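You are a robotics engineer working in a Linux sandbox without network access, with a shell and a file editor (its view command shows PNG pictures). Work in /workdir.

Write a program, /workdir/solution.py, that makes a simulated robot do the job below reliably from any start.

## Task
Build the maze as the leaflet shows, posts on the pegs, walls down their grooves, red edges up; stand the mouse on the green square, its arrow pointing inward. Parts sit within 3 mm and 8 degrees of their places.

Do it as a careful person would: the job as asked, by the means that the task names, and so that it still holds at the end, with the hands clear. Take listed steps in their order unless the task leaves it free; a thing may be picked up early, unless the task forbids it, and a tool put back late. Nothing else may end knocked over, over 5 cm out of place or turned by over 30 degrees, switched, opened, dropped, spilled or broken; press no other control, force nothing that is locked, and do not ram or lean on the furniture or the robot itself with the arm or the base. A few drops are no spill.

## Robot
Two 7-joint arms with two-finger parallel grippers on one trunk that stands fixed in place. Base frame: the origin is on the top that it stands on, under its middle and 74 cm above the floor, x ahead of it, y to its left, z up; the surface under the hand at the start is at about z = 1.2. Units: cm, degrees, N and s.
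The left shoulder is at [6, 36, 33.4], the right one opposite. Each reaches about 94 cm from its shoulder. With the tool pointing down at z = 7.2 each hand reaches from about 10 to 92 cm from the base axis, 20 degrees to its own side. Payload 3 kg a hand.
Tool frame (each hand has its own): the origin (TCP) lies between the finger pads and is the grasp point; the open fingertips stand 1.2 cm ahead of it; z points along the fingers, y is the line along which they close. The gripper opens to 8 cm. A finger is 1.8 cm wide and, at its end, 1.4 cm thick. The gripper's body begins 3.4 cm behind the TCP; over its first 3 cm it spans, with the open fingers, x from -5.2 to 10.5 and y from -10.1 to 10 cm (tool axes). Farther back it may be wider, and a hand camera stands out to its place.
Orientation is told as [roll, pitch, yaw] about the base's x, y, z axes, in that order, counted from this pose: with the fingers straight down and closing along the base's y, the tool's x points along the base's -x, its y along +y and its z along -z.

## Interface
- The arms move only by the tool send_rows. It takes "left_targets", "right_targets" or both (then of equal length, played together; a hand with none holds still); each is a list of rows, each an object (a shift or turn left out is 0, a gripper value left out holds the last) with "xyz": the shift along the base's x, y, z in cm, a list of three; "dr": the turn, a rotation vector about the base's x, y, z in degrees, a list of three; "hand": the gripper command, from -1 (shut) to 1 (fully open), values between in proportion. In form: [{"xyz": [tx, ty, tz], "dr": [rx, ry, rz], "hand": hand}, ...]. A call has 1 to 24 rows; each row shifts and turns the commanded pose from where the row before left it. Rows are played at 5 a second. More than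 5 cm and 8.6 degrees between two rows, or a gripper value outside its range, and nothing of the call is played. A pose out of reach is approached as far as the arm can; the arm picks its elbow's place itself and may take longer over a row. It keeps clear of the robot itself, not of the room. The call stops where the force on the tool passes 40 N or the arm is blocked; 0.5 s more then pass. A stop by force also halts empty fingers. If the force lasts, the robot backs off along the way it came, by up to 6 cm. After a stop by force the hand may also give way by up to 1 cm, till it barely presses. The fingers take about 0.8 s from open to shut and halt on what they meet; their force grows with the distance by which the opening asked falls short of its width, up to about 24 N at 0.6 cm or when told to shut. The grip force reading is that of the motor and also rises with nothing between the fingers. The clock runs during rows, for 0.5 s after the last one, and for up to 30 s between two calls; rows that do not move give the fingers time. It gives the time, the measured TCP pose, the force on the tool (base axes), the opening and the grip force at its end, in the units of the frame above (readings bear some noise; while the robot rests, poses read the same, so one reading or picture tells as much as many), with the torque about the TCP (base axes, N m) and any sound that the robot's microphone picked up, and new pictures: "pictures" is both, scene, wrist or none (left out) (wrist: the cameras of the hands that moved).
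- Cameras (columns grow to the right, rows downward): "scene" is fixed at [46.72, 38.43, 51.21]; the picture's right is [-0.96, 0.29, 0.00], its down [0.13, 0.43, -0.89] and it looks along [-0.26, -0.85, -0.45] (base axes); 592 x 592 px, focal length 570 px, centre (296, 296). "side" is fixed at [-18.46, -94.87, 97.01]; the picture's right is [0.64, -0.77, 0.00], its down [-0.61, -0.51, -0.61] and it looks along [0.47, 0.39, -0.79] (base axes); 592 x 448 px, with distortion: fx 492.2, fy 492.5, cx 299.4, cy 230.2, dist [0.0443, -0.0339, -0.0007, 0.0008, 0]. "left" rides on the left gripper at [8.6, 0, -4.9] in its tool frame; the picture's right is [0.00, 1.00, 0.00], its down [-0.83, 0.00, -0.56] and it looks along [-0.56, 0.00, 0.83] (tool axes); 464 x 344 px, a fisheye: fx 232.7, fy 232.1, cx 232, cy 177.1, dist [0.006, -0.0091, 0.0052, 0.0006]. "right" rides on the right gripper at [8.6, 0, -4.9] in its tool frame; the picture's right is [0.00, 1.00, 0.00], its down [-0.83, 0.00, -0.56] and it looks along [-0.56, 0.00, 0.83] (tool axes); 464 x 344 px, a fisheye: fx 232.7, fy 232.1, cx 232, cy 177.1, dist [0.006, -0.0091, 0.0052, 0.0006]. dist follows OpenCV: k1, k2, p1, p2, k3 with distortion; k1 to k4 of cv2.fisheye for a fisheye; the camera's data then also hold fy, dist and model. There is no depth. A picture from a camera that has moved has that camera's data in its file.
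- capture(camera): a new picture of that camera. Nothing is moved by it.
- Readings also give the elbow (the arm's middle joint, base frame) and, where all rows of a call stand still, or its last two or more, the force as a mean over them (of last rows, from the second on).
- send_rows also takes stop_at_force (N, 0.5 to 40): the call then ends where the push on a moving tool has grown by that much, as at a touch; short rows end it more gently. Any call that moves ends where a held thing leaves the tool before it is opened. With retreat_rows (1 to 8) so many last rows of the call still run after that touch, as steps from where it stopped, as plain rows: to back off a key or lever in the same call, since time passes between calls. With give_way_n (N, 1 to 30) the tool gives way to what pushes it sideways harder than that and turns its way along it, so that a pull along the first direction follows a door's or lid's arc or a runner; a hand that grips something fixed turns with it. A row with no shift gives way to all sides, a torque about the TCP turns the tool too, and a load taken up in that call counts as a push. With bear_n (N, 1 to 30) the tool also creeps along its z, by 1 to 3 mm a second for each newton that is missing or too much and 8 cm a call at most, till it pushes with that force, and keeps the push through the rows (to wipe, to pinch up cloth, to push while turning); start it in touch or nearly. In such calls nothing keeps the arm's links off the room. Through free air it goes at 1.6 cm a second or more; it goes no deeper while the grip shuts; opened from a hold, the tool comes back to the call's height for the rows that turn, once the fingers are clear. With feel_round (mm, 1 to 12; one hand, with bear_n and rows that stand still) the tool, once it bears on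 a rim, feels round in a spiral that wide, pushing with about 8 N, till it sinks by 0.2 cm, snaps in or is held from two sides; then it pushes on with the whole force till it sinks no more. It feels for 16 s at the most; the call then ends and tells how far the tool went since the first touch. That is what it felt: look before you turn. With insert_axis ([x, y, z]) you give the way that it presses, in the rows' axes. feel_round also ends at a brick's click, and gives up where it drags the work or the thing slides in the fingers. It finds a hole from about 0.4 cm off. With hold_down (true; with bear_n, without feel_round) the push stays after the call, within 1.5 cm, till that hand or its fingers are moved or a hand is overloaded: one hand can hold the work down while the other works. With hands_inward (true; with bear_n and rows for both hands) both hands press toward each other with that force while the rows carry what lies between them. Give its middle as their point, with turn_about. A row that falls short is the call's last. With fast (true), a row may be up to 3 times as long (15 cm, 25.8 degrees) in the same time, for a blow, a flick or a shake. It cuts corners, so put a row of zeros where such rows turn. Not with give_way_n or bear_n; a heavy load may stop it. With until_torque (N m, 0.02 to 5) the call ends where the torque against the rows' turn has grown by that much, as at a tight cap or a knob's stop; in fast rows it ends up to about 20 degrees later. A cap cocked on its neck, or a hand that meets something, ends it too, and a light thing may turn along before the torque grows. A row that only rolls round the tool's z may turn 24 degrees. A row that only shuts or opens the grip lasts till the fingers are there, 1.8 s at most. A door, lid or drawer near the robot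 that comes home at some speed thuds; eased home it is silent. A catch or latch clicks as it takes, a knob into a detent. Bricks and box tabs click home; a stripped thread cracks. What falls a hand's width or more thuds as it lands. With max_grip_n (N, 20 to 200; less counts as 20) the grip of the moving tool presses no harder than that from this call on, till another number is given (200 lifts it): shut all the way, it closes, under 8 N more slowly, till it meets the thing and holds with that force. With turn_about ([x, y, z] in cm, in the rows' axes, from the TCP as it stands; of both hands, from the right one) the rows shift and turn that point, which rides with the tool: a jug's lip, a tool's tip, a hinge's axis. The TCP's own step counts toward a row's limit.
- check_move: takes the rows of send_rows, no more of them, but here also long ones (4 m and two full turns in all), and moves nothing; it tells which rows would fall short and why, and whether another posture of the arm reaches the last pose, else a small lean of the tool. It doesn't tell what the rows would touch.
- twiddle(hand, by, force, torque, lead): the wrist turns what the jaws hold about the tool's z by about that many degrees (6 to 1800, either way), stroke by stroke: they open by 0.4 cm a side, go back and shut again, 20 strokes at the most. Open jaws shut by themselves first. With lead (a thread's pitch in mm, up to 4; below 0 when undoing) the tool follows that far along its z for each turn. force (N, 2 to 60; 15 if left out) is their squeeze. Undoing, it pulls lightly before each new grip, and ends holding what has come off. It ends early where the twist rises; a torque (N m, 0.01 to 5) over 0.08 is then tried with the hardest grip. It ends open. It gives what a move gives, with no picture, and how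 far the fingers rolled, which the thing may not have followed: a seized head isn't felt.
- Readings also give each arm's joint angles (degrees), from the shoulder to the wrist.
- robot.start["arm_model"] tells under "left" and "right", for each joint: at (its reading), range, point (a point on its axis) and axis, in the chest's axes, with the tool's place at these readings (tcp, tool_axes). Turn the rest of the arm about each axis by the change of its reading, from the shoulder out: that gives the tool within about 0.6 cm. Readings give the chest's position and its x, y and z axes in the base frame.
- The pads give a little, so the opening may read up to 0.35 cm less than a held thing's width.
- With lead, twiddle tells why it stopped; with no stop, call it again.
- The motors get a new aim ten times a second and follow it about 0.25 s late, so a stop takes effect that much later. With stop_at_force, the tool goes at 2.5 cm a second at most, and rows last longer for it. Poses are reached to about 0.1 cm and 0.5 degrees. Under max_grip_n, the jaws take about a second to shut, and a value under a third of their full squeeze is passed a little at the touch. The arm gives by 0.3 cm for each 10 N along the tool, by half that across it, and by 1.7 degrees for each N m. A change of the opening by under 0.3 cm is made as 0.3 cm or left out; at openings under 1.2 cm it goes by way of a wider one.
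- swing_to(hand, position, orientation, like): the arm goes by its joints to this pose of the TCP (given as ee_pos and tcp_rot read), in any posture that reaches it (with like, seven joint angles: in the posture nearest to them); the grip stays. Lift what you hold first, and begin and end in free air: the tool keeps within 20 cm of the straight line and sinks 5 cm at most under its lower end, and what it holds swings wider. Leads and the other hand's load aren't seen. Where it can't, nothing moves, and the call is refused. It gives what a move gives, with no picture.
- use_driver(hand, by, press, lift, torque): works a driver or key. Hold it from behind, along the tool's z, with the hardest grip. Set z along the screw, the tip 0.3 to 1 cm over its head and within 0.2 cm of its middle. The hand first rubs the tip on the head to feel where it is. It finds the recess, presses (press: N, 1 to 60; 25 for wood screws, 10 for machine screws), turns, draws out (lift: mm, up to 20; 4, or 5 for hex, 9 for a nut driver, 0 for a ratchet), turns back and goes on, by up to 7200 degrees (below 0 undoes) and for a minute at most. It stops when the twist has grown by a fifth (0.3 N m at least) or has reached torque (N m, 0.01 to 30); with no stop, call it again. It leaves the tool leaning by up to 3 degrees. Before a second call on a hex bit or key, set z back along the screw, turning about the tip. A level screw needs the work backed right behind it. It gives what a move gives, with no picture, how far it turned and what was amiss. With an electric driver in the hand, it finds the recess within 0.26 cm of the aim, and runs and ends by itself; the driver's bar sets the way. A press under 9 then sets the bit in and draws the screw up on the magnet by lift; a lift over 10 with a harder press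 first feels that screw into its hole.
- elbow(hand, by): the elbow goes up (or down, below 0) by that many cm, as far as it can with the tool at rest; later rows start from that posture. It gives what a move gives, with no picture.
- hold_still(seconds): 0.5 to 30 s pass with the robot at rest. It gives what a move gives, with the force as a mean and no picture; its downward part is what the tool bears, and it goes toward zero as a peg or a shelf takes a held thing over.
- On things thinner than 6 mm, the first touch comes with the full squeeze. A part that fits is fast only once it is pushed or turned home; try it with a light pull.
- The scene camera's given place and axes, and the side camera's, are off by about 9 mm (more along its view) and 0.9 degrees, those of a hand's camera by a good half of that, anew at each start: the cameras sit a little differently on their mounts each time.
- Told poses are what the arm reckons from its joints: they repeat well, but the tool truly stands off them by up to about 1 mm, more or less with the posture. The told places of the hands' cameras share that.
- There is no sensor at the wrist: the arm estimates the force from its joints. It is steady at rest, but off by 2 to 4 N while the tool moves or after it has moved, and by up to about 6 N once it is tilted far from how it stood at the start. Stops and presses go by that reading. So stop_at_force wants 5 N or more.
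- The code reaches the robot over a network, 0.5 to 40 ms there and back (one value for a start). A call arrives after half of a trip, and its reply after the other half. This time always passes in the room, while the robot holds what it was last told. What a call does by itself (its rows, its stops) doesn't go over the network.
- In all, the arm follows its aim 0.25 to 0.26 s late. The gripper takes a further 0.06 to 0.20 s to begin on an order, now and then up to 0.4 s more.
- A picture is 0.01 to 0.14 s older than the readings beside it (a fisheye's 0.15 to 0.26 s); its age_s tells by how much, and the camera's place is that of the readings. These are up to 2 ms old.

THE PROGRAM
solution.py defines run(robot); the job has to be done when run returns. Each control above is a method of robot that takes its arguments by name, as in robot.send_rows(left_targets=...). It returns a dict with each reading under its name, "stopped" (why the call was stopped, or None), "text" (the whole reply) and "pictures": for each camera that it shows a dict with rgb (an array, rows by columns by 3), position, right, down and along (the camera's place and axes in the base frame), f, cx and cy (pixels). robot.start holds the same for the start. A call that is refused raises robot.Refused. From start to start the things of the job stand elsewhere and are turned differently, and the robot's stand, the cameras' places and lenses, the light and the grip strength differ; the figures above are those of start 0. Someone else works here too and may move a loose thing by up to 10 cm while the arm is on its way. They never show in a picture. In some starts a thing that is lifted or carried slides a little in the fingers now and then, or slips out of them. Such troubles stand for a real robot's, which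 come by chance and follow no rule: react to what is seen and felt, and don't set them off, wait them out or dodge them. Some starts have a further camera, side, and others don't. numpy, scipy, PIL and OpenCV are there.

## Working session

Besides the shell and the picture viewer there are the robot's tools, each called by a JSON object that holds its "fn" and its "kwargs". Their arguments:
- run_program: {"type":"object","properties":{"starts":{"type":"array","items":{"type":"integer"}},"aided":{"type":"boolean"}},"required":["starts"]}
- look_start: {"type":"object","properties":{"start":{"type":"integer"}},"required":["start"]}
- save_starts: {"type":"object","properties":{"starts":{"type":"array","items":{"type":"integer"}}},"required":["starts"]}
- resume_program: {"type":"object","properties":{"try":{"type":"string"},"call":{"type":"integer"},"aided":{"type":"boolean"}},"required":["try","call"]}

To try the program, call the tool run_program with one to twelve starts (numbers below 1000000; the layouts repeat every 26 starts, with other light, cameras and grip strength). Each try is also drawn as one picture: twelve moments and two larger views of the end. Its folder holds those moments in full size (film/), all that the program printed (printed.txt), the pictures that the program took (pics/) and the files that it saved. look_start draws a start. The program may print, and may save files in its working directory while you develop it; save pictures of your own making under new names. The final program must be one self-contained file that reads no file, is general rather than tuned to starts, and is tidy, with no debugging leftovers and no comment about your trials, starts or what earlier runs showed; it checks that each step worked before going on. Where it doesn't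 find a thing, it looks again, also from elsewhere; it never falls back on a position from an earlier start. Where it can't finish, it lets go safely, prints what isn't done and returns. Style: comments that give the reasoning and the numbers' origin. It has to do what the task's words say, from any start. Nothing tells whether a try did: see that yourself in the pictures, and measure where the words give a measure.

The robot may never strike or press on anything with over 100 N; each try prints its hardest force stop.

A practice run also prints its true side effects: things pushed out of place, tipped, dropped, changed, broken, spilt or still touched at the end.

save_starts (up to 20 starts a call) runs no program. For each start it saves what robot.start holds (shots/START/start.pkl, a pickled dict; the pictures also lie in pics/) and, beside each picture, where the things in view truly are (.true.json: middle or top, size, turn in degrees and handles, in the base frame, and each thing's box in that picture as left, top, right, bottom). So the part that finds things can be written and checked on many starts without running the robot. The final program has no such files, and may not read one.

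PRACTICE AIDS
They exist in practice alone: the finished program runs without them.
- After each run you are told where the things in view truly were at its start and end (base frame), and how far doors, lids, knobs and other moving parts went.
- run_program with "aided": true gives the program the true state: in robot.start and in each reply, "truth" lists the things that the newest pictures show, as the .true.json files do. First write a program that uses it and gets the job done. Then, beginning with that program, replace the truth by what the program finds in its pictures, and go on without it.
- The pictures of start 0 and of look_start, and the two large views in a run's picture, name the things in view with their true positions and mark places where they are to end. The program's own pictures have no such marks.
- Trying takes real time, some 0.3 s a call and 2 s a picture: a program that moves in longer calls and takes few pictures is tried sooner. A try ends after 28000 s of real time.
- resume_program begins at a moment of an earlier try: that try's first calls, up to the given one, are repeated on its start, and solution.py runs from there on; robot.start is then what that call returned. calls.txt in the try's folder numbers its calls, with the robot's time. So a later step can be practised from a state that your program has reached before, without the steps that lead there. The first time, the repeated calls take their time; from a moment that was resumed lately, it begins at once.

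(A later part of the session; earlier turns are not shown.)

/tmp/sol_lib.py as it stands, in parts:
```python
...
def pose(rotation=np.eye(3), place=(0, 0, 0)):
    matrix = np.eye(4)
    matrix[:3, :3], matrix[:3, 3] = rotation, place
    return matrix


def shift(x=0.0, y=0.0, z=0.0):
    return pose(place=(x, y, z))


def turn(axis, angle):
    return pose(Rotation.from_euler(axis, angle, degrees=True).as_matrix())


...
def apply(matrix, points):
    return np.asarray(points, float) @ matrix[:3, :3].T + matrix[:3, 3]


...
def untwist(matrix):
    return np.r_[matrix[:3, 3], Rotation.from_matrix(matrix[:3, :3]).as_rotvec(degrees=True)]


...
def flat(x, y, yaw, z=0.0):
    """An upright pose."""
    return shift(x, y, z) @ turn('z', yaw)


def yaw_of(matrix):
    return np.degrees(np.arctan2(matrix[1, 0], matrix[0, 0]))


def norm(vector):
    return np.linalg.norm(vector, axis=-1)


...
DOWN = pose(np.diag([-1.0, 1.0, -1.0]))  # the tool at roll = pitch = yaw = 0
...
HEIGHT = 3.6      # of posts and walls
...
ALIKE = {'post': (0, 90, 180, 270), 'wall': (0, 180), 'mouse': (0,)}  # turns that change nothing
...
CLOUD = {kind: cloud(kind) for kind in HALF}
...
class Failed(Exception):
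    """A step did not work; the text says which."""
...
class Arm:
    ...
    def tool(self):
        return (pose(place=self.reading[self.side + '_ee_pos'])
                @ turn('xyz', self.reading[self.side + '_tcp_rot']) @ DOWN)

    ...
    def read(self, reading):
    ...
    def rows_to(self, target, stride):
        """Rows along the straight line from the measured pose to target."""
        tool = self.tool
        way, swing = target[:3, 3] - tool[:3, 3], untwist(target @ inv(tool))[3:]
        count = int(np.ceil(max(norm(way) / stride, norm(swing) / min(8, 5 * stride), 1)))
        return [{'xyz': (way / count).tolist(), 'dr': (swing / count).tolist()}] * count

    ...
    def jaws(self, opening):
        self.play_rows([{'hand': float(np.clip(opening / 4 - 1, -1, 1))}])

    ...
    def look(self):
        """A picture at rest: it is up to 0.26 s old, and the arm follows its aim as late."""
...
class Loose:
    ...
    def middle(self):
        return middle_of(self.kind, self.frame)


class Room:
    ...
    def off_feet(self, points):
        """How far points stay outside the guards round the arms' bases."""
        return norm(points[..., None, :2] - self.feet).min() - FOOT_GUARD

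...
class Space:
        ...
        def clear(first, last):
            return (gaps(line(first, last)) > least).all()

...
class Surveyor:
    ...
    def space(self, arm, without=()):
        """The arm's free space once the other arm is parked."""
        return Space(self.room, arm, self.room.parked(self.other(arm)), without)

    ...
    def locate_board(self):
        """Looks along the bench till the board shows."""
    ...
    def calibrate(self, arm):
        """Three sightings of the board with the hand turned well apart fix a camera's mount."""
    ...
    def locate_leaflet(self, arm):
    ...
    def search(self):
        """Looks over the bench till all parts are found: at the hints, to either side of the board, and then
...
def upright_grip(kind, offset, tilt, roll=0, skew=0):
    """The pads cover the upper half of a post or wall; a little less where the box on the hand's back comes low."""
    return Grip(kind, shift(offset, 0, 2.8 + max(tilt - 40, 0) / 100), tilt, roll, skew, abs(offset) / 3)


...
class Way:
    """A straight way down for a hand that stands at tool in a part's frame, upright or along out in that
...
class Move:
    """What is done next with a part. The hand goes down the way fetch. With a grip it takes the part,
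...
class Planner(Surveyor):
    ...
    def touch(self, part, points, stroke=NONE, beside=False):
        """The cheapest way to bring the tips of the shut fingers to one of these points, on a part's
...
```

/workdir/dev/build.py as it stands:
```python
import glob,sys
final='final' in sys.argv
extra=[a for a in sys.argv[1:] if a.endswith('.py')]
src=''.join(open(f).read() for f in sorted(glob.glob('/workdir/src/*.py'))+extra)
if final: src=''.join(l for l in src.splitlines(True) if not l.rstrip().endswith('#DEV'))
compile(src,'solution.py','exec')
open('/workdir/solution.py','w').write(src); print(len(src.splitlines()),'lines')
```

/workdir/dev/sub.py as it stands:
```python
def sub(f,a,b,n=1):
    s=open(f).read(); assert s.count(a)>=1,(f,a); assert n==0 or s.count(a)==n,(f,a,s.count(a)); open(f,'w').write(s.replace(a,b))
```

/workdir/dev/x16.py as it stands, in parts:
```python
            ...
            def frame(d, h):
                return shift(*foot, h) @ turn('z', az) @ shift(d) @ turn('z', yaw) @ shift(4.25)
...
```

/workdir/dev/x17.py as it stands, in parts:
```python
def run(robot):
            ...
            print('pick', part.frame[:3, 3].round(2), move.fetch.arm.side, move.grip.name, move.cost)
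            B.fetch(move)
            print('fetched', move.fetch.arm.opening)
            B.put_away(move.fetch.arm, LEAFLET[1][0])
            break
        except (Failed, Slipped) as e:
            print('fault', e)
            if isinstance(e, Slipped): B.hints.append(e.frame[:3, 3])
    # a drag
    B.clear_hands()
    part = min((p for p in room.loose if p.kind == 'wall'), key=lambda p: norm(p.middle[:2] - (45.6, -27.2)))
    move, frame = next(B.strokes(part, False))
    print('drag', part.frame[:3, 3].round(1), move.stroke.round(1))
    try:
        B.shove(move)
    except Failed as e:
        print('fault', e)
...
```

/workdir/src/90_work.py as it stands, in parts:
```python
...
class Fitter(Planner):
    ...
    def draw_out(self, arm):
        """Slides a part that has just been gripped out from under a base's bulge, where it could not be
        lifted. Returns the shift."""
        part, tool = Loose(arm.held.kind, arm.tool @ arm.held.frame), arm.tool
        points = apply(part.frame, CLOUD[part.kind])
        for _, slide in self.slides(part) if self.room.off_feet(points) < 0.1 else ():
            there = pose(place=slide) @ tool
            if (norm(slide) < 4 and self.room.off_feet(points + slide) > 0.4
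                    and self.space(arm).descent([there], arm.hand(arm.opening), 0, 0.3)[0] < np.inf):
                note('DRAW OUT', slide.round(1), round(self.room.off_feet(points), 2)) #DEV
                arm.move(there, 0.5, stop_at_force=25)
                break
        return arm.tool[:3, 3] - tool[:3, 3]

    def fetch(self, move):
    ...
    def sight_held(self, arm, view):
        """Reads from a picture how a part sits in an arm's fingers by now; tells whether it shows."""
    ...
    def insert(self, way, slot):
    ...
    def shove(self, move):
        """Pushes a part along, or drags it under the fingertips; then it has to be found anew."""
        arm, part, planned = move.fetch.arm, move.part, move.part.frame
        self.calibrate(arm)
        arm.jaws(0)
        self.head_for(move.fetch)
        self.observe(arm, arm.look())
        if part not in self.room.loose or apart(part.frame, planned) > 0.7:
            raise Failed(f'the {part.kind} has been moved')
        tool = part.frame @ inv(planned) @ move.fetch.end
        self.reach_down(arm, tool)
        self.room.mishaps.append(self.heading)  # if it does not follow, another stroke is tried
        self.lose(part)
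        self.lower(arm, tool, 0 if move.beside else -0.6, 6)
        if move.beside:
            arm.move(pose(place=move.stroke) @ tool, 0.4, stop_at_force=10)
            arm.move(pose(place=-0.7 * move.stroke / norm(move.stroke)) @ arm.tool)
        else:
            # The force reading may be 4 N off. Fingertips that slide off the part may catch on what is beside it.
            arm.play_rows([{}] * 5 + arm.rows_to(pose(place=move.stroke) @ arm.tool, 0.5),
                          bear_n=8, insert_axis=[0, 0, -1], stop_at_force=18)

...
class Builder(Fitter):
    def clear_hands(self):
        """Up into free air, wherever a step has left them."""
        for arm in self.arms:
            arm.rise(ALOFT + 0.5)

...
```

```bash
cd /workdir && cat > dev/x18.py <<'EOF'


def run(robot):
    B = Builder(robot); room = B.room
    arm = B.locate_board(); B.calibrate(arm); B.locate_leaflet(arm); B.search()
    send = robot.send_rows
    mode = {}
    class R:
        def __getattr__(self, name): return getattr(robot, name)
        def send_rows(self, **kw):
            if 'bear_n' in kw:
                kw.pop('stop_at_force', None); kw.update(mode)
                r = send(**kw)
                side = 'left' if 'left_targets' in kw else 'right'
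                print('   ', mode, r[side + '_ee_pos'], r[side + '_wrist_force'], (r['stopped'] or '')[:100])
                return r
            return send(**kw)
    for a in B.arms: a.robot = R()
    for k, (xy, tilt) in enumerate([((45.6, -27.2), 0), ((31.3, -26.6), 0), ((47, 28.7), 0), ((57.1, 28), 0)] * 2):
        mode.clear(); mode.update([{}, {'stop_at_force': 18}][(k + k // 4) % 2])
        try:
            B.clear_hands()
            if B.hints: B.search()
            part = min((p for p in room.loose if p.kind == 'wall' and p.upright), key=lambda p: norm(p.middle[:2] - xy))
            stroke = part.frame[:3, 0] * 4
            stroke = stroke * np.sign(stroke[1] * part.middle[1]) * (1 if k < 4 else -1)
            move = B.touch(part, [apply(part.frame, HEIGHT * Z)], stroke)
            print('drag', part.frame[:3, 3].round(1), round(yaw_of(part.frame)), move.stroke.round(1), untwist(move.fetch.end @ DOWN).round())
            B.shove(move)
        except (Failed, Slipped) as e:
            print('fault', e)
    B.clear_hands()
EOF
python dev/build.py dev/x18.py
```

```text
2478 lines
```

{"fn": "run_program", "kwargs": {"starts": [11]}}

```text
start 11: the program ran to its end; ended at 298 s after 201 calls; force stops 4, the hardest at 40 N; side effects: none; picture: runs/053_start11/film.png
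truly, at the start (base frame, cm): maze post middle [39.4, -32.2, 1.8], turned 148.0 degrees; maze post middle [34.0, 32.2, 1.8], turned 27.0 degrees; maze post middle [16.9, -30.7, 1.8], turned -3.0 degrees; maze post middle [48.6, 37.2, 1.8], turned 15.0 degrees; maze post middle [39.7, -37.8, 1.8], turned 51.0 degrees; maze post middle [29.6, 35.5, 1.8], turned -137.0 degrees; maze wall middle [39.3, 33.9, 1.8], turned 106.0 degrees; maze wall middle [52.5, -37.7, 1.8], turned 8.0 degrees; maze wall middle [16.6, 28.5, 1.8], turned 76.0 degrees; maze wall middle [12.2, -16.6, 1.8], turned -101.0 degrees; maze wall middle [47.0, 28.7, 1.8], turned -94.0 degrees; maze wall middle [31.3, -26.6, 1.8], turned -94.0 degrees; maze wall middle [11.1, 13.3, 1.8], turned 50.0 degrees; maze wall middle [45.7, -27.1, 1.8], turned 91.0 degrees; maze wall middle [57.1, 28.0, 1.8], turned -93.0 degrees; robot mouse middle [41.4, -44.1, 1.1], turned -132.0 degrees
truly, at the end (base frame, cm): maze post middle [39.4, -32.2, 1.8], turned 148.0 degrees; maze post middle [34.0, 32.2, 1.8], turned 27.0 degrees; maze post middle [16.9, -30.7, 1.8], turned -3.0 degrees; maze post middle [48.6, 37.2, 1.8], turned 15.0 degrees; maze post middle [39.7, -37.8, 1.8], turned 51.0 degrees; maze post middle [29.6, 35.5, 1.8], turned -137.0 degrees; maze wall middle [39.3, 33.9, 1.8], turned 106.0 degrees; maze wall middle [52.5, -37.7, 1.8], turned 8.0 degrees; maze wall middle [16.6, 28.5, 1.8], turned 76.0 degrees; maze wall middle [12.2, -16.6, 1.8], turned -101.0 degrees; maze wall middle [47.3, 29.5, 1.8], turned -94.0 degrees; maze wall middle [31.4, -26.5, 1.8], turned -94.0 degrees; maze wall middle [11.1, 13.3, 1.8], turned 50.0 degrees; maze wall middle [45.8, -26.5, 1.8], turned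 91.0 degrees; maze wall middle [57.3, 31.0, 1.8], turned -93.0 degrees; robot mouse middle [41.4, -44.1, 1.1], turned -132.0 degrees
drag [ 45.6 -27.1   0. ] 91 [ 0.1 -4.  -0. ] [ 46. -27.   5.   0.   0. 121.]
    {} [45.61, -30.47, 4.87] [-0.9, 1.8, -0.7] stopped in row 13 (right hand): the force on the tool passed its limit at 40 N (the readings are fro
drag [ 31.2 -26.6   0. ] 87 [-0.2 -4.  -0. ] [  31.  -27.    5.   -0.   -0. -153.]
    {'stop_at_force': 18} [30.9, -30.56, 4.82] [1.2, 1.3, 7.8] 
drag [46.8 28.4  0. ] 86 [ 0.3  4.  -0. ] [ 47.  28.   5.   0.   0. -64.]
    {} [47.18, 32.54, 4.83] [-1.0, -1.1, 8.9] 
drag [56.9 27.9 -0. ] 87 [0.2 4.  0. ] [57. 28.  5.  0.  0. 87.]
    {'stop_at_force': 18} [57.17, 31.48, 4.83] [-1.1, 0.5, 1.4] stopped in row 14 (left hand): the force on the tool passed its limit at 40 N (the readings are from
drag [ 45.8 -30.   -0. ] 91 [-0.1  4.   0. ] [ 46. -30.   5.   0.   0. 151.]
    {'stop_at_force': 18} [45.73, -26.19, 4.82] [2.2, -1.0, 8.8] 
drag [ 30.9 -30.5   0. ] 86 [ 0.3  4.  -0. ] [ 31. -30.   5.   0.   0.  86.]
    {} [31.27, -26.58, 4.83] [1.5, -3.9, 9.6] 
drag [47.3 31.2 -0. ] 86 [-0.3 -4.  -0. ] [  47.   31.    5.   -0.   -0. -154.]
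    {'stop_at_force': 18} [47.12, 28.83, 4.82] [-0.7, 0.3, 2.5] stopped in row 12 (left hand): the force on the tool passed its limit at 40 N (the readings are from
drag [57.2 31.5 -0. ] 87 [-0.2 -4.   0. ] [ 57.  32.   5.  -0.  -0. -93.]
    {} [57.18, 30.62, 4.83] [-0.8, 0.3, 1.8] stopped in row 9 (left hand): the force on the tool passed its limit at 40 N (the readings are from
```

```bash
cd /workdir && python - <<'EOF'
import sys; sys.path.insert(0,'dev')
from sub import sub
sub('dev/x18.py', "mode.update([{}, {'stop_at_force': 18}][(k + k // 4) % 2])", "mode.update([{'stop_at_force': 18, 'bear_n': 8}, {'stop_at_force': 18, 'bear_n': 6}][(k + k // 4) % 2])")
sub('src/90_work.py', "arm.rows_to(pose(place=move.stroke) @ arm.tool, 0.5),", "arm.rows_to(pose(place=move.stroke) @ arm.tool, 0.25),")
sub('src/90_work.py', "arm.move(there, 0.5, stop_at_force=25)", "arm.move(there, 0.2, stop_at_force=35)")
EOF
python dev/build.py dev/x18.py
```

```text
2478 lines
```

{"fn": "run_program", "kwargs": {"starts": [11]}}

```text
start 11: the program ran to its end; ended at 321 s after 200 calls; force stops 0; side effects: none; picture: runs/054_start11/film.png
truly, at the start (base frame, cm): maze post middle [39.4, -32.2, 1.8], turned 148.0 degrees; maze post middle [34.0, 32.2, 1.8], turned 27.0 degrees; maze post middle [16.9, -30.7, 1.8], turned -3.0 degrees; maze post middle [48.6, 37.2, 1.8], turned 15.0 degrees; maze post middle [39.7, -37.8, 1.8], turned 51.0 degrees; maze post middle [29.6, 35.5, 1.8], turned -137.0 degrees; maze wall middle [39.3, 33.9, 1.8], turned 106.0 degrees; maze wall middle [52.5, -37.7, 1.8], turned 8.0 degrees; maze wall middle [16.6, 28.5, 1.8], turned 76.0 degrees; maze wall middle [12.2, -16.6, 1.8], turned -101.0 degrees; maze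 wall middle [47.0, 28.7, 1.8], turned -94.0 degrees; maze wall middle [31.3, -26.6, 1.8], turned -94.0 degrees; maze wall middle [11.1, 13.3, 1.8], turned 50.0 degrees; maze wall middle [45.7, -27.1, 1.8], turned 91.0 degrees; maze wall middle [57.1, 28.0, 1.8], turned -93.0 degrees; robot mouse middle [41.4, -44.1, 1.1], turned -132.0 degrees
truly, at the end (base frame, cm): maze post middle [39.4, -32.2, 1.8], turned 148.0 degrees; maze post middle [34.0, 32.2, 1.8], turned 27.0 degrees; maze post middle [16.9, -30.7, 1.8], turned -3.0 degrees; maze post middle [48.7, 37.5, 1.8], turned 10.0 degrees; maze post middle [39.7, -37.8, 1.8], turned 51.0 degrees; maze post middle [29.6, 35.5, 1.8], turned -137.0 degrees; maze wall middle [39.3, 33.9, 1.8], turned 106.0 degrees; maze wall middle [52.5, -37.7, 1.8], turned 8.0 degrees; maze wall middle [16.6, 28.5, 1.8], turned 76.0 degrees; maze wall middle [12.2, -16.6, 1.8], turned -101.0 degrees; maze wall middle [46.9, 28.7, 1.8], turned -94.0 degrees; maze wall middle [31.4, -26.5, 1.8], turned -94.0 degrees; maze wall middle [11.1, 13.3, 1.8], turned 50.0 degrees; maze wall middle [45.7, -27.2, 1.8], turned 91.0 degrees; maze wall middle [57.0, 27.2, 1.8], turned -93.0 degrees; robot mouse middle [41.4, -44.1, 1.1], turned -132.0 degrees
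drag [ 45.6 -27.   -0. ] 91 [ 0.1 -4.   0. ] [ 46. -27.   5.   0.   0. 151.]
    {'stop_at_force': 18, 'bear_n': 8} [45.74, -31.0, 4.85] [-0.8, 3.5, 7.3] 
drag [ 31.3 -26.5  -0. ] 87 [-0.2 -4.   0. ] [ 31. -26.   5.   0.   0. -63.]
    {'stop_at_force': 18, 'bear_n': 6} [31.07, -30.5, 4.84] [0.8, -0.3, 6.2] 
drag [46.8 28.5 -0. ] 86 [ 0.3  4.  -0. ] [  47.   28.    5.   -0.   -0. -124.]
    {'stop_at_force': 18, 'bear_n': 8} [47.34, 32.56, 4.83] [1.2, -2.7, 6.2] 
drag [57.  27.9 -0. ] 88 [0.2 4.  0. ] [57. 28.  5.  0.  0. 88.]
    {'stop_at_force': 18, 'bear_n': 6} [57.05, 31.91, 4.85] [0.2, -0.8, 4.5] 
drag [ 45.6 -31.1  -0. ] 90 [-0.  4.  0.] [  46.  -31.    5.   -0.   -0. -180.]
    {'stop_at_force': 18, 'bear_n': 6} [45.63, -27.36, 4.83] [1.6, -0.3, 7.2] 
drag [ 30.9 -30.5   0. ] 86 [ 0.3  4.  -0. ] [ 31. -30.   5.   0.   0.  -4.]
    {'stop_at_force': 18, 'bear_n': 8} [31.26, -26.59, 4.83] [0.3, -1.8, 6.2] 
drag [47.2 32.6 -0. ] 86 [-0.3 -4.   0. ] [47. 33.  5.  0.  0. 56.]
    {'stop_at_force': 18, 'bear_n': 6} [46.85, 28.71, 4.82] [-0.1, 0.7, 6.5] 
drag [56.9 31.  -0. ] 87 [-0.2 -4.   0. ] [ 57.  31.   5.  -0.  -0. -93.]
    {'stop_at_force': 18, 'bear_n': 8} [56.94, 27.15, 4.83] [1.3, -0.2, 7.9]
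```

```bash
cd /workdir && python - <<'EOF'
import re
s=open('dev/x17.py').read()
s=s[:s.index('    # a drag')]+"    B.clear_hands()\n"
open('dev/x17.py','w').write(s)
EOF
python dev/build.py dev/x17.py
```

```text
2486 lines
```

{"fn": "run_program", "kwargs": {"starts": [11,37]}}

```text
start 11: the program ran to its end; ended at 246 s after 172 calls; force stops 4, the hardest at 40 N; side effects: none; picture: runs/055_start11/film.png
truly, at the start (base frame, cm): maze post middle [39.4, -32.2, 1.8], turned 148.0 degrees; maze post middle [34.0, 32.2, 1.8], turned 27.0 degrees; maze post middle [16.9, -30.7, 1.8], turned -3.0 degrees; maze post middle [48.6, 37.2, 1.8], turned 15.0 degrees; maze post middle [39.7, -37.8, 1.8], turned 51.0 degrees; maze post middle [29.6, 35.5, 1.8], turned -137.0 degrees; maze wall middle [39.3, 33.9, 1.8], turned 106.0 degrees; maze wall middle [52.5, -37.7, 1.8], turned 8.0 degrees; maze wall middle [16.6, 28.5, 1.8], turned 76.0 degrees; maze wall middle [12.2, -16.6, 1.8], turned -101.0 degrees; maze wall middle [47.0, 28.7, 1.8], turned -94.0 degrees; maze wall middle [31.3, -26.6, 1.8], turned -94.0 degrees; maze wall middle [11.1, 13.3, 1.8], turned 50.0 degrees; maze wall middle [45.7, -27.1, 1.8], turned 91.0 degrees; maze wall middle [57.1, 28.0, 1.8], turned -93.0 degrees; robot mouse middle [41.4, -44.1, 1.1], turned -132.0 degrees
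truly, at the end (base frame, cm): maze post middle [39.4, -32.2, 1.8], turned 148.0 degrees; maze post middle [34.0, 32.2, 1.8], turned 27.0 degrees; maze post middle [16.9, -30.7, 1.8], turned -3.0 degrees; maze post middle [48.6, 37.2, 1.8], turned 15.0 degrees; maze post middle [39.7, -37.8, 1.8], turned 51.0 degrees; maze post middle [29.6, 35.5, 1.8], turned -137.0 degrees; maze wall middle [39.3, 33.9, 1.8], turned 106.0 degrees; maze wall middle [52.5, -37.7, 1.8], turned 8.0 degrees; maze wall middle [32.0, -38.5, 1.8], turned 134.0 degrees; maze wall middle [12.2, -16.6, 1.8], turned -101.0 degrees; maze wall middle [47.0, 28.7, 1.8], turned -94.0 degrees; maze wall middle [31.3, -26.6, 1.8], turned -94.0 degrees; maze wall middle [11.1, 13.3, 1.8], turned 50.0 degrees; maze wall middle [45.7, -27.1, 1.8], turned 91.0 degrees; maze wall middle [57.1, 28.0, 1.8], turned -93.0 degrees; robot mouse middle [41.4, -44.1, 1.1], turned -132.0 degrees
way 1.037055267131233 [16.5 28.4 -0. ]
wedged at [15.63 28.59  0.    0.   -0.   92.13] -0.467604247928584 None
wedged on purpose
pick [15.63 28.59  0.  ] right ([-3.9, 0.0, 2.8], [0.0, 1.0, 0.0], -22, 0, 0) 2.795733983076205
fault a wall slipped out of the fingers
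pick [15.46 28.54 -0.  ] right ([-3.9, 0.0, 2.8], [0.0, 1.0, 0.0], -22, 0, 0) 2.9264994158041926
fault a wall slipped out of the fingers
pick [15.39 28.52 -0.  ] right ([-3.9, 0.0, 2.8], [0.0, 1.0, 0.0], -22, 0, 0) 2.9690868851702126
fetched 0.94

start 37: the program ran to its end; ended at 157 s after 102 calls; force stops 8, the hardest at 50 N; side effects: none; picture: runs/055_start37/film.png
truly, at the start (base frame, cm): maze post middle [39.4, -32.2, 1.8], turned 148.0 degrees; maze post middle [34.0, 32.2, 1.8], turned 27.0 degrees; maze post middle [16.9, -30.7, 1.8], turned -3.0 degrees; maze post middle [48.6, 37.2, 1.8], turned 15.0 degrees; maze post middle [39.7, -37.8, 1.8], turned 51.0 degrees; maze post middle [29.6, 35.5, 1.8], turned -137.0 degrees; maze wall middle [39.3, 33.9, 1.8], turned 106.0 degrees; maze wall middle [52.5, -37.7, 1.8], turned 8.0 degrees; maze wall middle [16.6, 28.5, 1.8], turned 76.0 degrees; maze wall middle [12.2, -16.6, 1.8], turned -101.0 degrees; maze wall middle [47.0, 28.7, 1.8], turned -94.0 degrees; maze wall middle [31.3, -26.6, 1.8], turned -94.0 degrees; maze wall middle [11.1, 13.3, 1.8], turned 50.0 degrees; maze wall middle [45.7, -27.1, 1.8], turned 91.0 degrees; maze wall middle [57.1, 28.0, 1.8], turned -93.0 degrees; robot mouse middle [41.4, -44.1, 1.1], turned -132.0 degrees
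truly, at the end (base frame, cm): maze post middle [39.4, -32.2, 1.8], turned 148.0 degrees; maze post middle [34.0, 32.2, 1.8], turned 27.0 degrees; maze post middle [16.9, -30.7, 1.8], turned -3.0 degrees; maze post middle [48.6, 37.2, 1.8], turned 15.0 degrees; maze post middle [39.7, -37.8, 1.8], turned 51.0 degrees; maze post middle [29.6, 35.5, 1.8], turned -137.0 degrees; maze wall middle [39.3, 33.9, 1.8], turned 106.0 degrees; maze wall middle [52.5, -37.7, 1.8], turned 8.0 degrees; maze wall middle [16.5, 29.2, 1.8], turned 90.0 degrees; maze wall middle [12.2, -16.6, 1.8], turned -101.0 degrees; maze wall middle [47.0, 28.7, 1.8], turned -94.0 degrees; maze wall middle [31.3, -26.6, 1.8], turned -94.0 degrees; maze wall middle [28.4, -38.6, 1.8], turned 135.0 degrees; maze wall middle [45.7, -27.1, 1.8], turned 91.0 degrees; maze wall middle [57.1, 28.0, 1.8], turned -93.0 degrees; robot mouse middle [41.4, -44.1, 1.1], turned -132.0 degrees
way 1.0692499912433757 [16.5 28.5 -0. ]
wedged at [15.64 28.66  0.    0.    0.   92.3 ] -0.48251683238231813 None
wedged on purpose
pick [15.64 28.66  0.  ] right ([-3.9, 0.0, 2.8], [0.0, 1.0, 0.0], -22, 0, 0) 2.782511602340053
fault a wall slipped out of the fingers
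pick [15.49 28.88 -0.  ] right ([-3.9, 0.0, 2.8], [0.0, 1.0, 0.0], -22, 0, 0) 2.964026179942093
fetched 0.93
fault the right arm was stopped in a swing: stopped (right hand): the force on the tool passed its limit at 50 N (the readings are from after the stop); the commanded pose is now the measured one
pick [10.97 13.26 -0.  ] right ([0.0, 0.0, 2.8], [0.0, 1.0, 0.0], 0, 0, 0) 0.6599665625796063
fetched 0.93
```

```bash
cd /workdir && for s in 11 37; do echo == $s; grep -A9 "DRAW OUT" runs/055_start$s/log.txt | grep -v "seen\|view" | sed 's/(right hand)//; s/the force on the tool//' | cut -c1-175; done
```

```text
== 11
  # DRAW OUT [ 0.1 -3.   0. ] -0.43
    173.1 r rows [15.82, 24.66, 2.8] [-0.3, -22.6, 92.2] F[-0.2, 0.7, 0.4] w0.95 g34.9 j[68, 40, 8, 123, -24, -4, 6] STOP stopped in row 7 :  changed by as much as was asked; 
    174.4 r rows [15.7, 24.47, 4.45] [-1.0, -21.7, 92.3] F[-0.5, -0.3, -1.2] w0.91 g34.6 j[68, 37, 9, 124, -24, -2, 6] STOP stopped in row 4 :  passed its limit at 40 N (the r
    175.4 r SLIPPED [15.73, 24.46, 8.31] [-1.0, -21.8, 92.3] F[-0.7, 0.9, -2.1] w0.0 g27.2 j[64, 32, 13, 126, -24, 2, 5] STOP stopped in row 4 : the held thing left the tool; 
    176.2 r rows [15.73, 24.44, 8.31] [-0.9, -21.7, 92.3] F[-1.0, 0.3, -1.4] w0.0 g27.0 j[64, 32, 13, 126, -24, 2, 5] 
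    176.9 r rows [15.75, 24.4, 9.31] [-0.9, -21.7, 92.2] F[-1.1, 0.9, -2.3] w0.0 g26.5 j[63, 30, 14, 126, -23, 3, 5] 
    178.7 r swing(0) [16.45, 19.51, 19.87] [0.2, -0.1, 89.3] F[-0.2, 0.2, -1.7] w0.0 g27.2 j[57, 14, 23, 123, -8, 44, -5] 
--
  # DRAW OUT [ 0.1 -3.   0. ] -0.51
    193.2 r rows [15.67, 24.72, 2.82] [-0.7, -22.5, 92.0] F[-0.4, -1.5, -1.2] w0.97 g34.9 j[71, 39, 7, 123, -14, -5, -2] STOP stopped in row 7 :  changed by as much as was ask
    194.4 r rows [15.62, 24.58, 3.94] [-0.6, -21.0, 91.8] F[0.4, -0.8, -0.8] w0.92 g34.6 j[70, 37, 8, 124, -15, -1, -1] STOP stopped in row 4 :  passed its limit at 40 N (the 
    195.5 r rows [15.62, 24.53, 4.11] [-0.6, -20.1, 91.8] F[-0.4, 0.5, -1.8] w0.92 g35.1 j[70, 37, 8, 124, -15, 0, -1] STOP stopped in row 3 :  passed its limit at 40 N (the r
    196.6 r SLIPPED [15.62, 24.51, 8.64] [-0.7, -20.1, 91.8] F[-0.1, 1.5, -2.7] w0.0 g27.1 j[67, 30, 12, 126, -14, 5, -2] STOP stopped in row 4 : the held thing left the tool;
    197.3 r rows [15.59, 24.49, 8.65] [-0.6, -20.0, 91.8] F[0.3, 1.7, -2.1] w0.0 g27.1 j[67, 30, 12, 126, -14, 5, -2] 
    198.0 r rows [15.61, 24.58, 9.32] [-0.6, -20.0, 91.8] F[0.0, 2.0, -1.9] w0.0 g27.1 j[66, 30, 12, 126, -14, 6, -2] 
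    199.7 r swing(1) [16.39, 19.42, 19.82] [0.3, -0.5, 89.1] F[-1.8, 0.2, -1.7] w0.0 g27.5 j[64, 13, 15, 124, -4, 44, -7] 
--
  # DRAW OUT [ 0.1 -3.   0. ] -0.53
    214.3 r rows [15.59, 24.64, 2.83] [-1.3, -22.4, 91.8] F[-2.9, -0.1, -0.7] w0.95 g35.1 j[73, 39, 6, 124, -9, -5, -6] STOP stopped in row 7 :  changed by as much as was aske
    215.5 r rows [15.58, 24.49, 3.7] [-0.6, -21.1, 90.9] F[1.9, -2.5, -0.1] w0.94 g34.8 j[72, 37, 7, 124, -9, -2, -5] STOP stopped in row 4 :  passed its limit at 40 N (the re
    216.8 r rows [15.58, 24.46, 9.04] [-0.7, -21.1, 91.0] F[1.8, 0.8, -1.3] w0.94 g35.3 j[70, 30, 10, 127, -8, 3, -6] 
    234.7 r swing(3) [62.47, -15.05, 24.28] [-24.4, 3.5, 113.7] F[0.0, 1.6, -0.9] w0.94 g34.7 j[40, 8, -20, 132, 2, 16, -95] 
    237.3 r swing(17) [35.06, -41.36, 9.35] [0.2, -22.1, 134.7] F[-0.5, 0.4, -1.1] w0.92 g35.2 j[19, -1, -34, 162, 16, 40, -163] 
  # held [-0. -0. -0.  0. -0.  0.] 0.0 0.68 
== 37
  # DRAW OUT [ 0.1 -3.   0. ] -0.63
    62.0 r rows [15.81, 25.07, 2.8] [0.3, -22.6, 92.6] F[0.3, 1.4, 0.4] w0.93 g45.0 j[62, 42, 12, 119, -43, -1, 20] STOP stopped in row 7 :  changed by as much as was asked; t
    63.2 r rows [15.8, 24.94, 3.52] [-0.2, -21.4, 92.8] F[-0.6, -5.2, 2.8] w0.93 g44.8 j[60, 40, 14, 120, -43, 1, 19] STOP stopped in row 3 :  passed its limit at 47 N (the re
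    64.2 r rows [15.8, 24.94, 3.71] [-0.3, -20.2, 92.8] F[0.2, -0.7, 1.5] w0.93 g44.8 j[59, 40, 15, 120, -42, 4, 19] STOP stopped in row 3 :  passed its limit at 48 N (the rea
    65.2 r rows [15.8, 24.89, 4.34] [-0.3, -19.4, 92.9] F[-0.3, -2.8, 11.4] w0.86 g44.6 j[58, 39, 17, 120, -41, 6, 17] STOP stopped in row 3 :  passed its limit at 48 N (the r
    66.4 r SLIPPED [15.77, 24.88, 8.5] [-0.3, -19.1, 92.8] F[0.3, 1.3, -1.3] w0.0 g30.2 j[53, 34, 24, 122, -38, 10, 14] STOP stopped in row 4 : the held thing left the tool; t
    67.1 r rows [15.77, 24.89, 8.51] [-0.2, -19.0, 92.7] F[-0.3, 1.6, -0.1] w0.0 g30.7 j[52, 34, 24, 122, -38, 10, 14] 
    67.8 r rows [15.74, 24.89, 9.29] [-0.2, -19.0, 92.6] F[0.1, 0.3, -1.7] w0.0 g31.0 j[52, 33, 25, 123, -37, 11, 13] 
    69.8 r swing(0) [19.58, 21.73, 20.49] [-0.4, 0.5, 119.9] F[0.6, 0.4, -0.4] w0.0 g30.7 j[40, 21, 39, 116, -18, 49, -31] 
--
  # DRAW OUT [ 0.1 -3.   0. ] -0.5
    85.9 r rows [15.77, 24.85, 2.83] [-0.8, -22.1, 92.4] F[1.2, 1.2, -1.0] w0.93 g44.5 j[70, 40, 7, 123, -17, -4, 0] STOP stopped in row 7 :  changed by as much as was asked; 
    86.9 r rows [15.77, 24.82, 3.13] [-1.1, -20.8, 92.5] F[0.6, 0.7, 0.2] w0.93 g45.1 j[70, 39, 7, 123, -17, -1, 0] STOP stopped in row 3 :  passed its limit at 50 N (the read
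    87.9 r rows [15.76, 24.74, 3.36] [-1.5, -20.1, 92.6] F[1.4, -3.1, 1.8] w0.93 g45.5 j[71, 38, 7, 123, -17, 0, 0] STOP stopped in row 3 :  passed its limit at 49 N (the read
    88.9 r rows [15.77, 24.68, 3.57] [-1.5, -19.4, 92.7] F[0.0, 0.0, 1.7] w0.93 g45.2 j[71, 38, 7, 123, -17, 1, 0] STOP stopped in row 3 :  passed its limit at 49 N (the readi
    89.9 r rows [15.76, 24.62, 3.74] [-1.6, -18.5, 92.7] F[1.3, 0.5, 1.3] w0.93 g45.2 j[71, 37, 7, 122, -17, 2, 0] STOP stopped in row 3 :  passed its limit at 48 N (the readi
    104.4 r swing(50) [16.4, 24.49, 3.72] [-3.3, -16.8, 97.6] F[-1.5, -2.6, -0.5] w0.93 g44.8 j[70, 37, 8, 122, -18, 5, -4] STOP stopped :  passed its limit at 50 N (the readi
    105.7 r rows [16.3, 24.65, 9.35] [-2.9, -16.9, 97.8] F[0.6, 1.4, -0.2] w0.9 g45.4 j[65, 30, 13, 124, -16, 10, -6] 
    107.0 r rows [16.3, 24.67, 9.34] [-2.9, -17.0, 97.8] F[-0.3, 1.8, 0.2] w2.02 g0.1 j[65, 30, 13, 124, -16, 10, -6] 
    110.3 r swing(1) [23.05, 10.71, 10.75] [1.3, 3.7, -154.6] F[0.4, 1.6, -1.4] w2.02 g0.2 j[30, 19, 37, 138, -32, 29, -111] 
```

```bash
cd /workdir && cat > dev/x19.py <<'EOF'


def run(robot):
    B = Builder(robot); room = B.room
    arm = B.locate_board(); B.calibrate(arm); B.locate_leaflet(arm); B.search()
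    part, arm = min((p for p in room.loose if p.kind == 'wall'), key=lambda p: norm(p.middle[:2] - (16, 28.4))), B.arms[0]
    grip = upright_grip('wall', -3.9, -22)
    way = Way(B.space(arm), part.frame, grip.coming, grip.opening, ALIKE['wall'], out=grip.out)
    def show(tag):
        st = (arm.reading['stopped'] or '')[8:70]
        F = arm.reading['right_wrist_force'], arm.reading['right_ft_torque']
        B.sight_held(arm, arm.look())
        frame = arm.tool @ arm.held.frame
        print(tag, untwist(frame).round(1), 'off %.2f' % room.off_feet(apply(frame, CLOUD['wall'])), F, arm.opening, st)
    def trials(arm):
        wedged = flat(15.55, 28.65, 92) @ grip.holding
        free = arm.tool
        def about_tcp(deg): 
            p = arm.tool[:3, 3]
            return pose(place=p) @ turn('z', deg) @ pose(place=-p) @ arm.tool
        for name, target in (('radial', lambda: shift(1.45, -0.4) @ arm.tool), ('yaw', lambda: about_tcp(-12)),
                             ('diag', lambda: shift(1.2, -1.2) @ arm.tool), ('along', lambda: shift(0, -3) @ arm.tool),
                             ('radial', lambda: shift(1.45, -0.4) @ arm.tool)):
            arm.move(shift(1.2, -0.2) @ wedged, 0.3, stop_at_force=20)
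            arm.move(wedged, 0.2, stop_at_force=20); show('in')
            held, arm.held = arm.held, None
            arm.jaws(2); arm.jaws(0); arm.held = held; held.width = arm.opening
            arm.move(target(), 0.2, stop_at_force=25); show('   ' + name)
        raise Failed('done')
    B.draw_out = trials
    try:
        B.fetch(Move(0, part, way, grip))
    except (Failed, Slipped) as e:
        print(e)
EOF
python dev/build.py dev/x19.py
```

```text
2480 lines
```

{"fn": "run_program", "kwargs": {"starts": [11,37]}}

```text
start 11: the program crashed; ended at 109 s after 84 calls; force stops 0; side effects: none; picture: runs/056_start11/film.png
truly, at the start (base frame, cm): maze post middle [39.4, -32.2, 1.8], turned 148.0 degrees; maze post middle [34.0, 32.2, 1.8], turned 27.0 degrees; maze post middle [16.9, -30.7, 1.8], turned -3.0 degrees; maze post middle [48.6, 37.2, 1.8], turned 15.0 degrees; maze post middle [39.7, -37.8, 1.8], turned 51.0 degrees; maze post middle [29.6, 35.5, 1.8], turned -137.0 degrees; maze wall middle [39.3, 33.9, 1.8], turned 106.0 degrees; maze wall middle [52.5, -37.7, 1.8], turned 8.0 degrees; maze wall middle [16.6, 28.5, 1.8], turned 76.0 degrees; maze wall middle [12.2, -16.6, 1.8], turned -101.0 degrees; maze wall middle [47.0, 28.7, 1.8], turned -94.0 degrees; maze wall middle [31.3, -26.6, 1.8], turned -94.0 degrees; maze wall middle [11.1, 13.3, 1.8], turned 50.0 degrees; maze wall middle [45.7, -27.1, 1.8], turned 91.0 degrees; maze wall middle [57.1, 28.0, 1.8], turned -93.0 degrees; robot mouse middle [41.4, -44.1, 1.1], turned -132.0 degrees
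truly, at the end (base frame, cm): maze post middle [39.4, -32.2, 1.8], turned 148.0 degrees; maze post middle [34.0, 32.2, 1.8], turned 27.0 degrees; maze post middle [16.9, -30.7, 1.8], turned -3.0 degrees; maze post middle [48.6, 37.2, 1.8], turned 15.0 degrees; maze post middle [39.7, -37.8, 1.8], turned 51.0 degrees; maze post middle [29.6, 35.5, 1.8], turned -137.0 degrees; maze wall middle [39.3, 33.9, 1.8], turned 106.0 degrees; maze wall middle [52.5, -37.7, 1.8], turned 8.0 degrees; maze wall middle [16.6, 28.5, 1.8], turned 76.0 degrees; maze wall middle [12.2, -16.6, 1.8], turned -101.0 degrees; maze wall middle [47.0, 28.7, 1.8], turned -94.0 degrees; maze wall middle [31.3, -26.6, 1.8], turned -94.0 degrees; maze wall middle [11.1, 13.3, 1.8], turned 50.0 degrees; maze wall middle [45.7, -27.1, 1.8], turned 91.0 degrees; maze wall middle [57.1, 28.0, 1.8], turned -93.0 degrees; robot mouse middle [41.4, -44.1, 1.1], turned -132.0 degrees
Traceback (most recent call last):
  File "solution.py", line 2478, in run
    B.fetch(Move(0, part, way, grip))
    ~~~~~~~^^^^^^^^^^^^^^^^^^^^^^^^^^
  File "solution.py", line 2101, in fetch
    self.head_for(move.fetch)
    ~~~~~~~~~~~~~^^^^^^^^^^^^
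  File "solution.py", line 2050, in head_for
    self.go(way.arm, way.postures)
    ~~~~~~~^^^^^^^^^^^^^^^^^^^^^^^
  File "solution.py", line 1402, in go
    self.travel(arm, postures)
    ~~~~~~~~~~~^^^^^^^^^^^^^^^
  File "solution.py", line 1387, in travel
    goal, detour = goals[5 * attempt % len(goals)], attempt // 2 % 2 * attempt
                         ~~~~~~~~~~~~^~~~~~~~~~~~
ZeroDivisionError: integer modulo by zero

start 37: the program crashed; ended at 35 s after 32 calls; force stops 0; side effects: none; picture: runs/056_start37/film.png
truly, at the start (base frame, cm): maze post middle [39.4, -32.2, 1.8], turned 148.0 degrees; maze post middle [34.0, 32.2, 1.8], turned 27.0 degrees; maze post middle [16.9, -30.7, 1.8], turned -3.0 degrees; maze post middle [48.6, 37.2, 1.8], turned 15.0 degrees; maze post middle [39.7, -37.8, 1.8], turned 51.0 degrees; maze post middle [29.6, 35.5, 1.8], turned -137.0 degrees; maze wall middle [39.3, 33.9, 1.8], turned 106.0 degrees; maze wall middle [52.5, -37.7, 1.8], turned 8.0 degrees; maze wall middle [16.6, 28.5, 1.8], turned 76.0 degrees; maze wall middle [12.2, -16.6, 1.8], turned -101.0 degrees; maze wall middle [47.0, 28.7, 1.8], turned -94.0 degrees; maze wall middle [31.3, -26.6, 1.8], turned -94.0 degrees; maze wall middle [11.1, 13.3, 1.8], turned 50.0 degrees; maze wall middle [45.7, -27.1, 1.8], turned 91.0 degrees; maze wall middle [57.1, 28.0, 1.8], turned -93.0 degrees; robot mouse middle [41.4, -44.1, 1.1], turned -132.0 degrees
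truly, at the end (base frame, cm): maze post middle [39.4, -32.2, 1.8], turned 148.0 degrees; maze post middle [34.0, 32.2, 1.8], turned 27.0 degrees; maze post middle [16.9, -30.7, 1.8], turned -3.0 degrees; maze post middle [48.6, 37.2, 1.8], turned 15.0 degrees; maze post middle [39.7, -37.8, 1.8], turned 51.0 degrees; maze post middle [29.6, 35.5, 1.8], turned -137.0 degrees; maze wall middle [39.3, 33.9, 1.8], turned 106.0 degrees; maze wall middle [52.5, -37.7, 1.8], turned 8.0 degrees; maze wall middle [16.6, 28.5, 1.8], turned 76.0 degrees; maze wall middle [12.2, -16.6, 1.8], turned -101.0 degrees; maze wall middle [47.0, 28.7, 1.8], turned -94.0 degrees; maze wall middle [31.3, -26.6, 1.8], turned -94.0 degrees; maze wall middle [11.1, 13.3, 1.8], turned 50.0 degrees; maze wall middle [45.7, -27.1, 1.8], turned 91.0 degrees; maze wall middle [57.1, 28.0, 1.8], turned -93.0 degrees; robot mouse middle [41.4, -44.1, 1.1], turned -132.0 degrees
Traceback (most recent call last):
  File "solution.py", line 2478, in run
    B.fetch(Move(0, part, way, grip))
    ~~~~~~~^^^^^^^^^^^^^^^^^^^^^^^^^^
  File "solution.py", line 2101, in fetch
    self.head_for(move.fetch)
    ~~~~~~~~~~~~~^^^^^^^^^^^^
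  File "solution.py", line 2050, in head_for
    self.go(way.arm, way.postures)
    ~~~~~~~^^^^^^^^^^^^^^^^^^^^^^^
  File "solution.py", line 1402, in go
    self.travel(arm, postures)
    ~~~~~~~~~~~^^^^^^^^^^^^^^^
  File "solution.py", line 1387, in travel
    goal, detour = goals[5 * attempt % len(goals)], attempt // 2 % 2 * attempt
                         ~~~~~~~~~~~~^~~~~~~~~~~~
ZeroDivisionError: integer modulo by zero
```

```bash
cd /workdir && sed -i "s/grip = upright_grip('wall', -3.9, -22)/grip = upright_grip('wall', -3, -22, 0, 14)/" dev/x19.py && python dev/build.py dev/x19.py
```

```text
2480 lines
```

{"fn": "run_program", "kwargs": {"starts": [37]}}

```text
start 37: the program crashed; ended at 37 s after 32 calls; force stops 0; side effects: none; picture: runs/057_start37/film.png
truly, at the start (base frame, cm): maze post middle [39.4, -32.2, 1.8], turned 148.0 degrees; maze post middle [34.0, 32.2, 1.8], turned 27.0 degrees; maze post middle [16.9, -30.7, 1.8], turned -3.0 degrees; maze post middle [48.6, 37.2, 1.8], turned 15.0 degrees; maze post middle [39.7, -37.8, 1.8], turned 51.0 degrees; maze post middle [29.6, 35.5, 1.8], turned -137.0 degrees; maze wall middle [39.3, 33.9, 1.8], turned 106.0 degrees; maze wall middle [52.5, -37.7, 1.8], turned 8.0 degrees; maze wall middle [16.6, 28.5, 1.8], turned 76.0 degrees; maze wall middle [12.2, -16.6, 1.8], turned -101.0 degrees; maze wall middle [47.0, 28.7, 1.8], turned -94.0 degrees; maze wall middle [31.3, -26.6, 1.8], turned -94.0 degrees; maze wall middle [11.1, 13.3, 1.8], turned 50.0 degrees; maze wall middle [45.7, -27.1, 1.8], turned 91.0 degrees; maze wall middle [57.1, 28.0, 1.8], turned -93.0 degrees; robot mouse middle [41.4, -44.1, 1.1], turned -132.0 degrees
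truly, at the end (base frame, cm): maze post middle [39.4, -32.2, 1.8], turned 148.0 degrees; maze post middle [34.0, 32.2, 1.8], turned 27.0 degrees; maze post middle [16.9, -30.7, 1.8], turned -3.0 degrees; maze post middle [48.6, 37.2, 1.8], turned 15.0 degrees; maze post middle [39.7, -37.8, 1.8], turned 51.0 degrees; maze post middle [29.6, 35.5, 1.8], turned -137.0 degrees; maze wall middle [39.3, 33.9, 1.8], turned 106.0 degrees; maze wall middle [52.5, -37.7, 1.8], turned 8.0 degrees; maze wall middle [16.6, 28.5, 1.8], turned 76.0 degrees; maze wall middle [12.2, -16.6, 1.8], turned -101.0 degrees; maze wall middle [47.0, 28.7, 1.8], turned -94.0 degrees; maze wall middle [31.3, -26.6, 1.8], turned -94.0 degrees; maze wall middle [11.1, 13.3, 1.8], turned 50.0 degrees; maze wall middle [45.7, -27.1, 1.8], turned 91.0 degrees; maze wall middle [57.1, 28.0, 1.8], turned -93.0 degrees; robot mouse middle [41.4, -44.1, 1.1], turned -132.0 degrees
Traceback (most recent call last):
  File "solution.py", line 2478, in run
    B.fetch(Move(0, part, way, grip))
    ~~~~~~~^^^^^^^^^^^^^^^^^^^^^^^^^^
  File "solution.py", line 2101, in fetch
    self.head_for(move.fetch)
    ~~~~~~~~~~~~~^^^^^^^^^^^^
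  File "solution.py", line 2050, in head_for
    self.go(way.arm, way.postures)
    ~~~~~~~^^^^^^^^^^^^^^^^^^^^^^^
  File "solution.py", line 1402, in go
    self.travel(arm, postures)
    ~~~~~~~~~~~^^^^^^^^^^^^^^^
  File "solution.py", line 1387, in travel
    goal, detour = goals[5 * attempt % len(goals)], attempt // 2 % 2 * attempt
                         ~~~~~~~~~~~~^~~~~~~~~~~~
ZeroDivisionError: integer modulo by zero
```

```bash
cd /workdir && python - <<'EOF'
import sys; sys.path.insert(0,'dev')
from sub import sub
sub('dev/x19.py', """    grip = upright_grip('wall', -3, -22, 0, 14)
    way = Way(B.space(arm), part.frame, grip.coming, grip.opening, ALIKE['wall'], out=grip.out)
""", """    for each in ((-3, -22, 2, 16), (-3, -22, 2, 18), (-3.9, -22, 0, 18), (-3, -22, 0, 20)):
        grip = upright_grip('wall', *each)
        way = Way(B.space(arm), part.frame, grip.coming, grip.opening, ALIKE['wall'], out=grip.out)
        if way.cost < np.inf: break
    else:
        return print('no way')
""")
EOF
python dev/build.py dev/x19.py
```

```text
2484 lines
```

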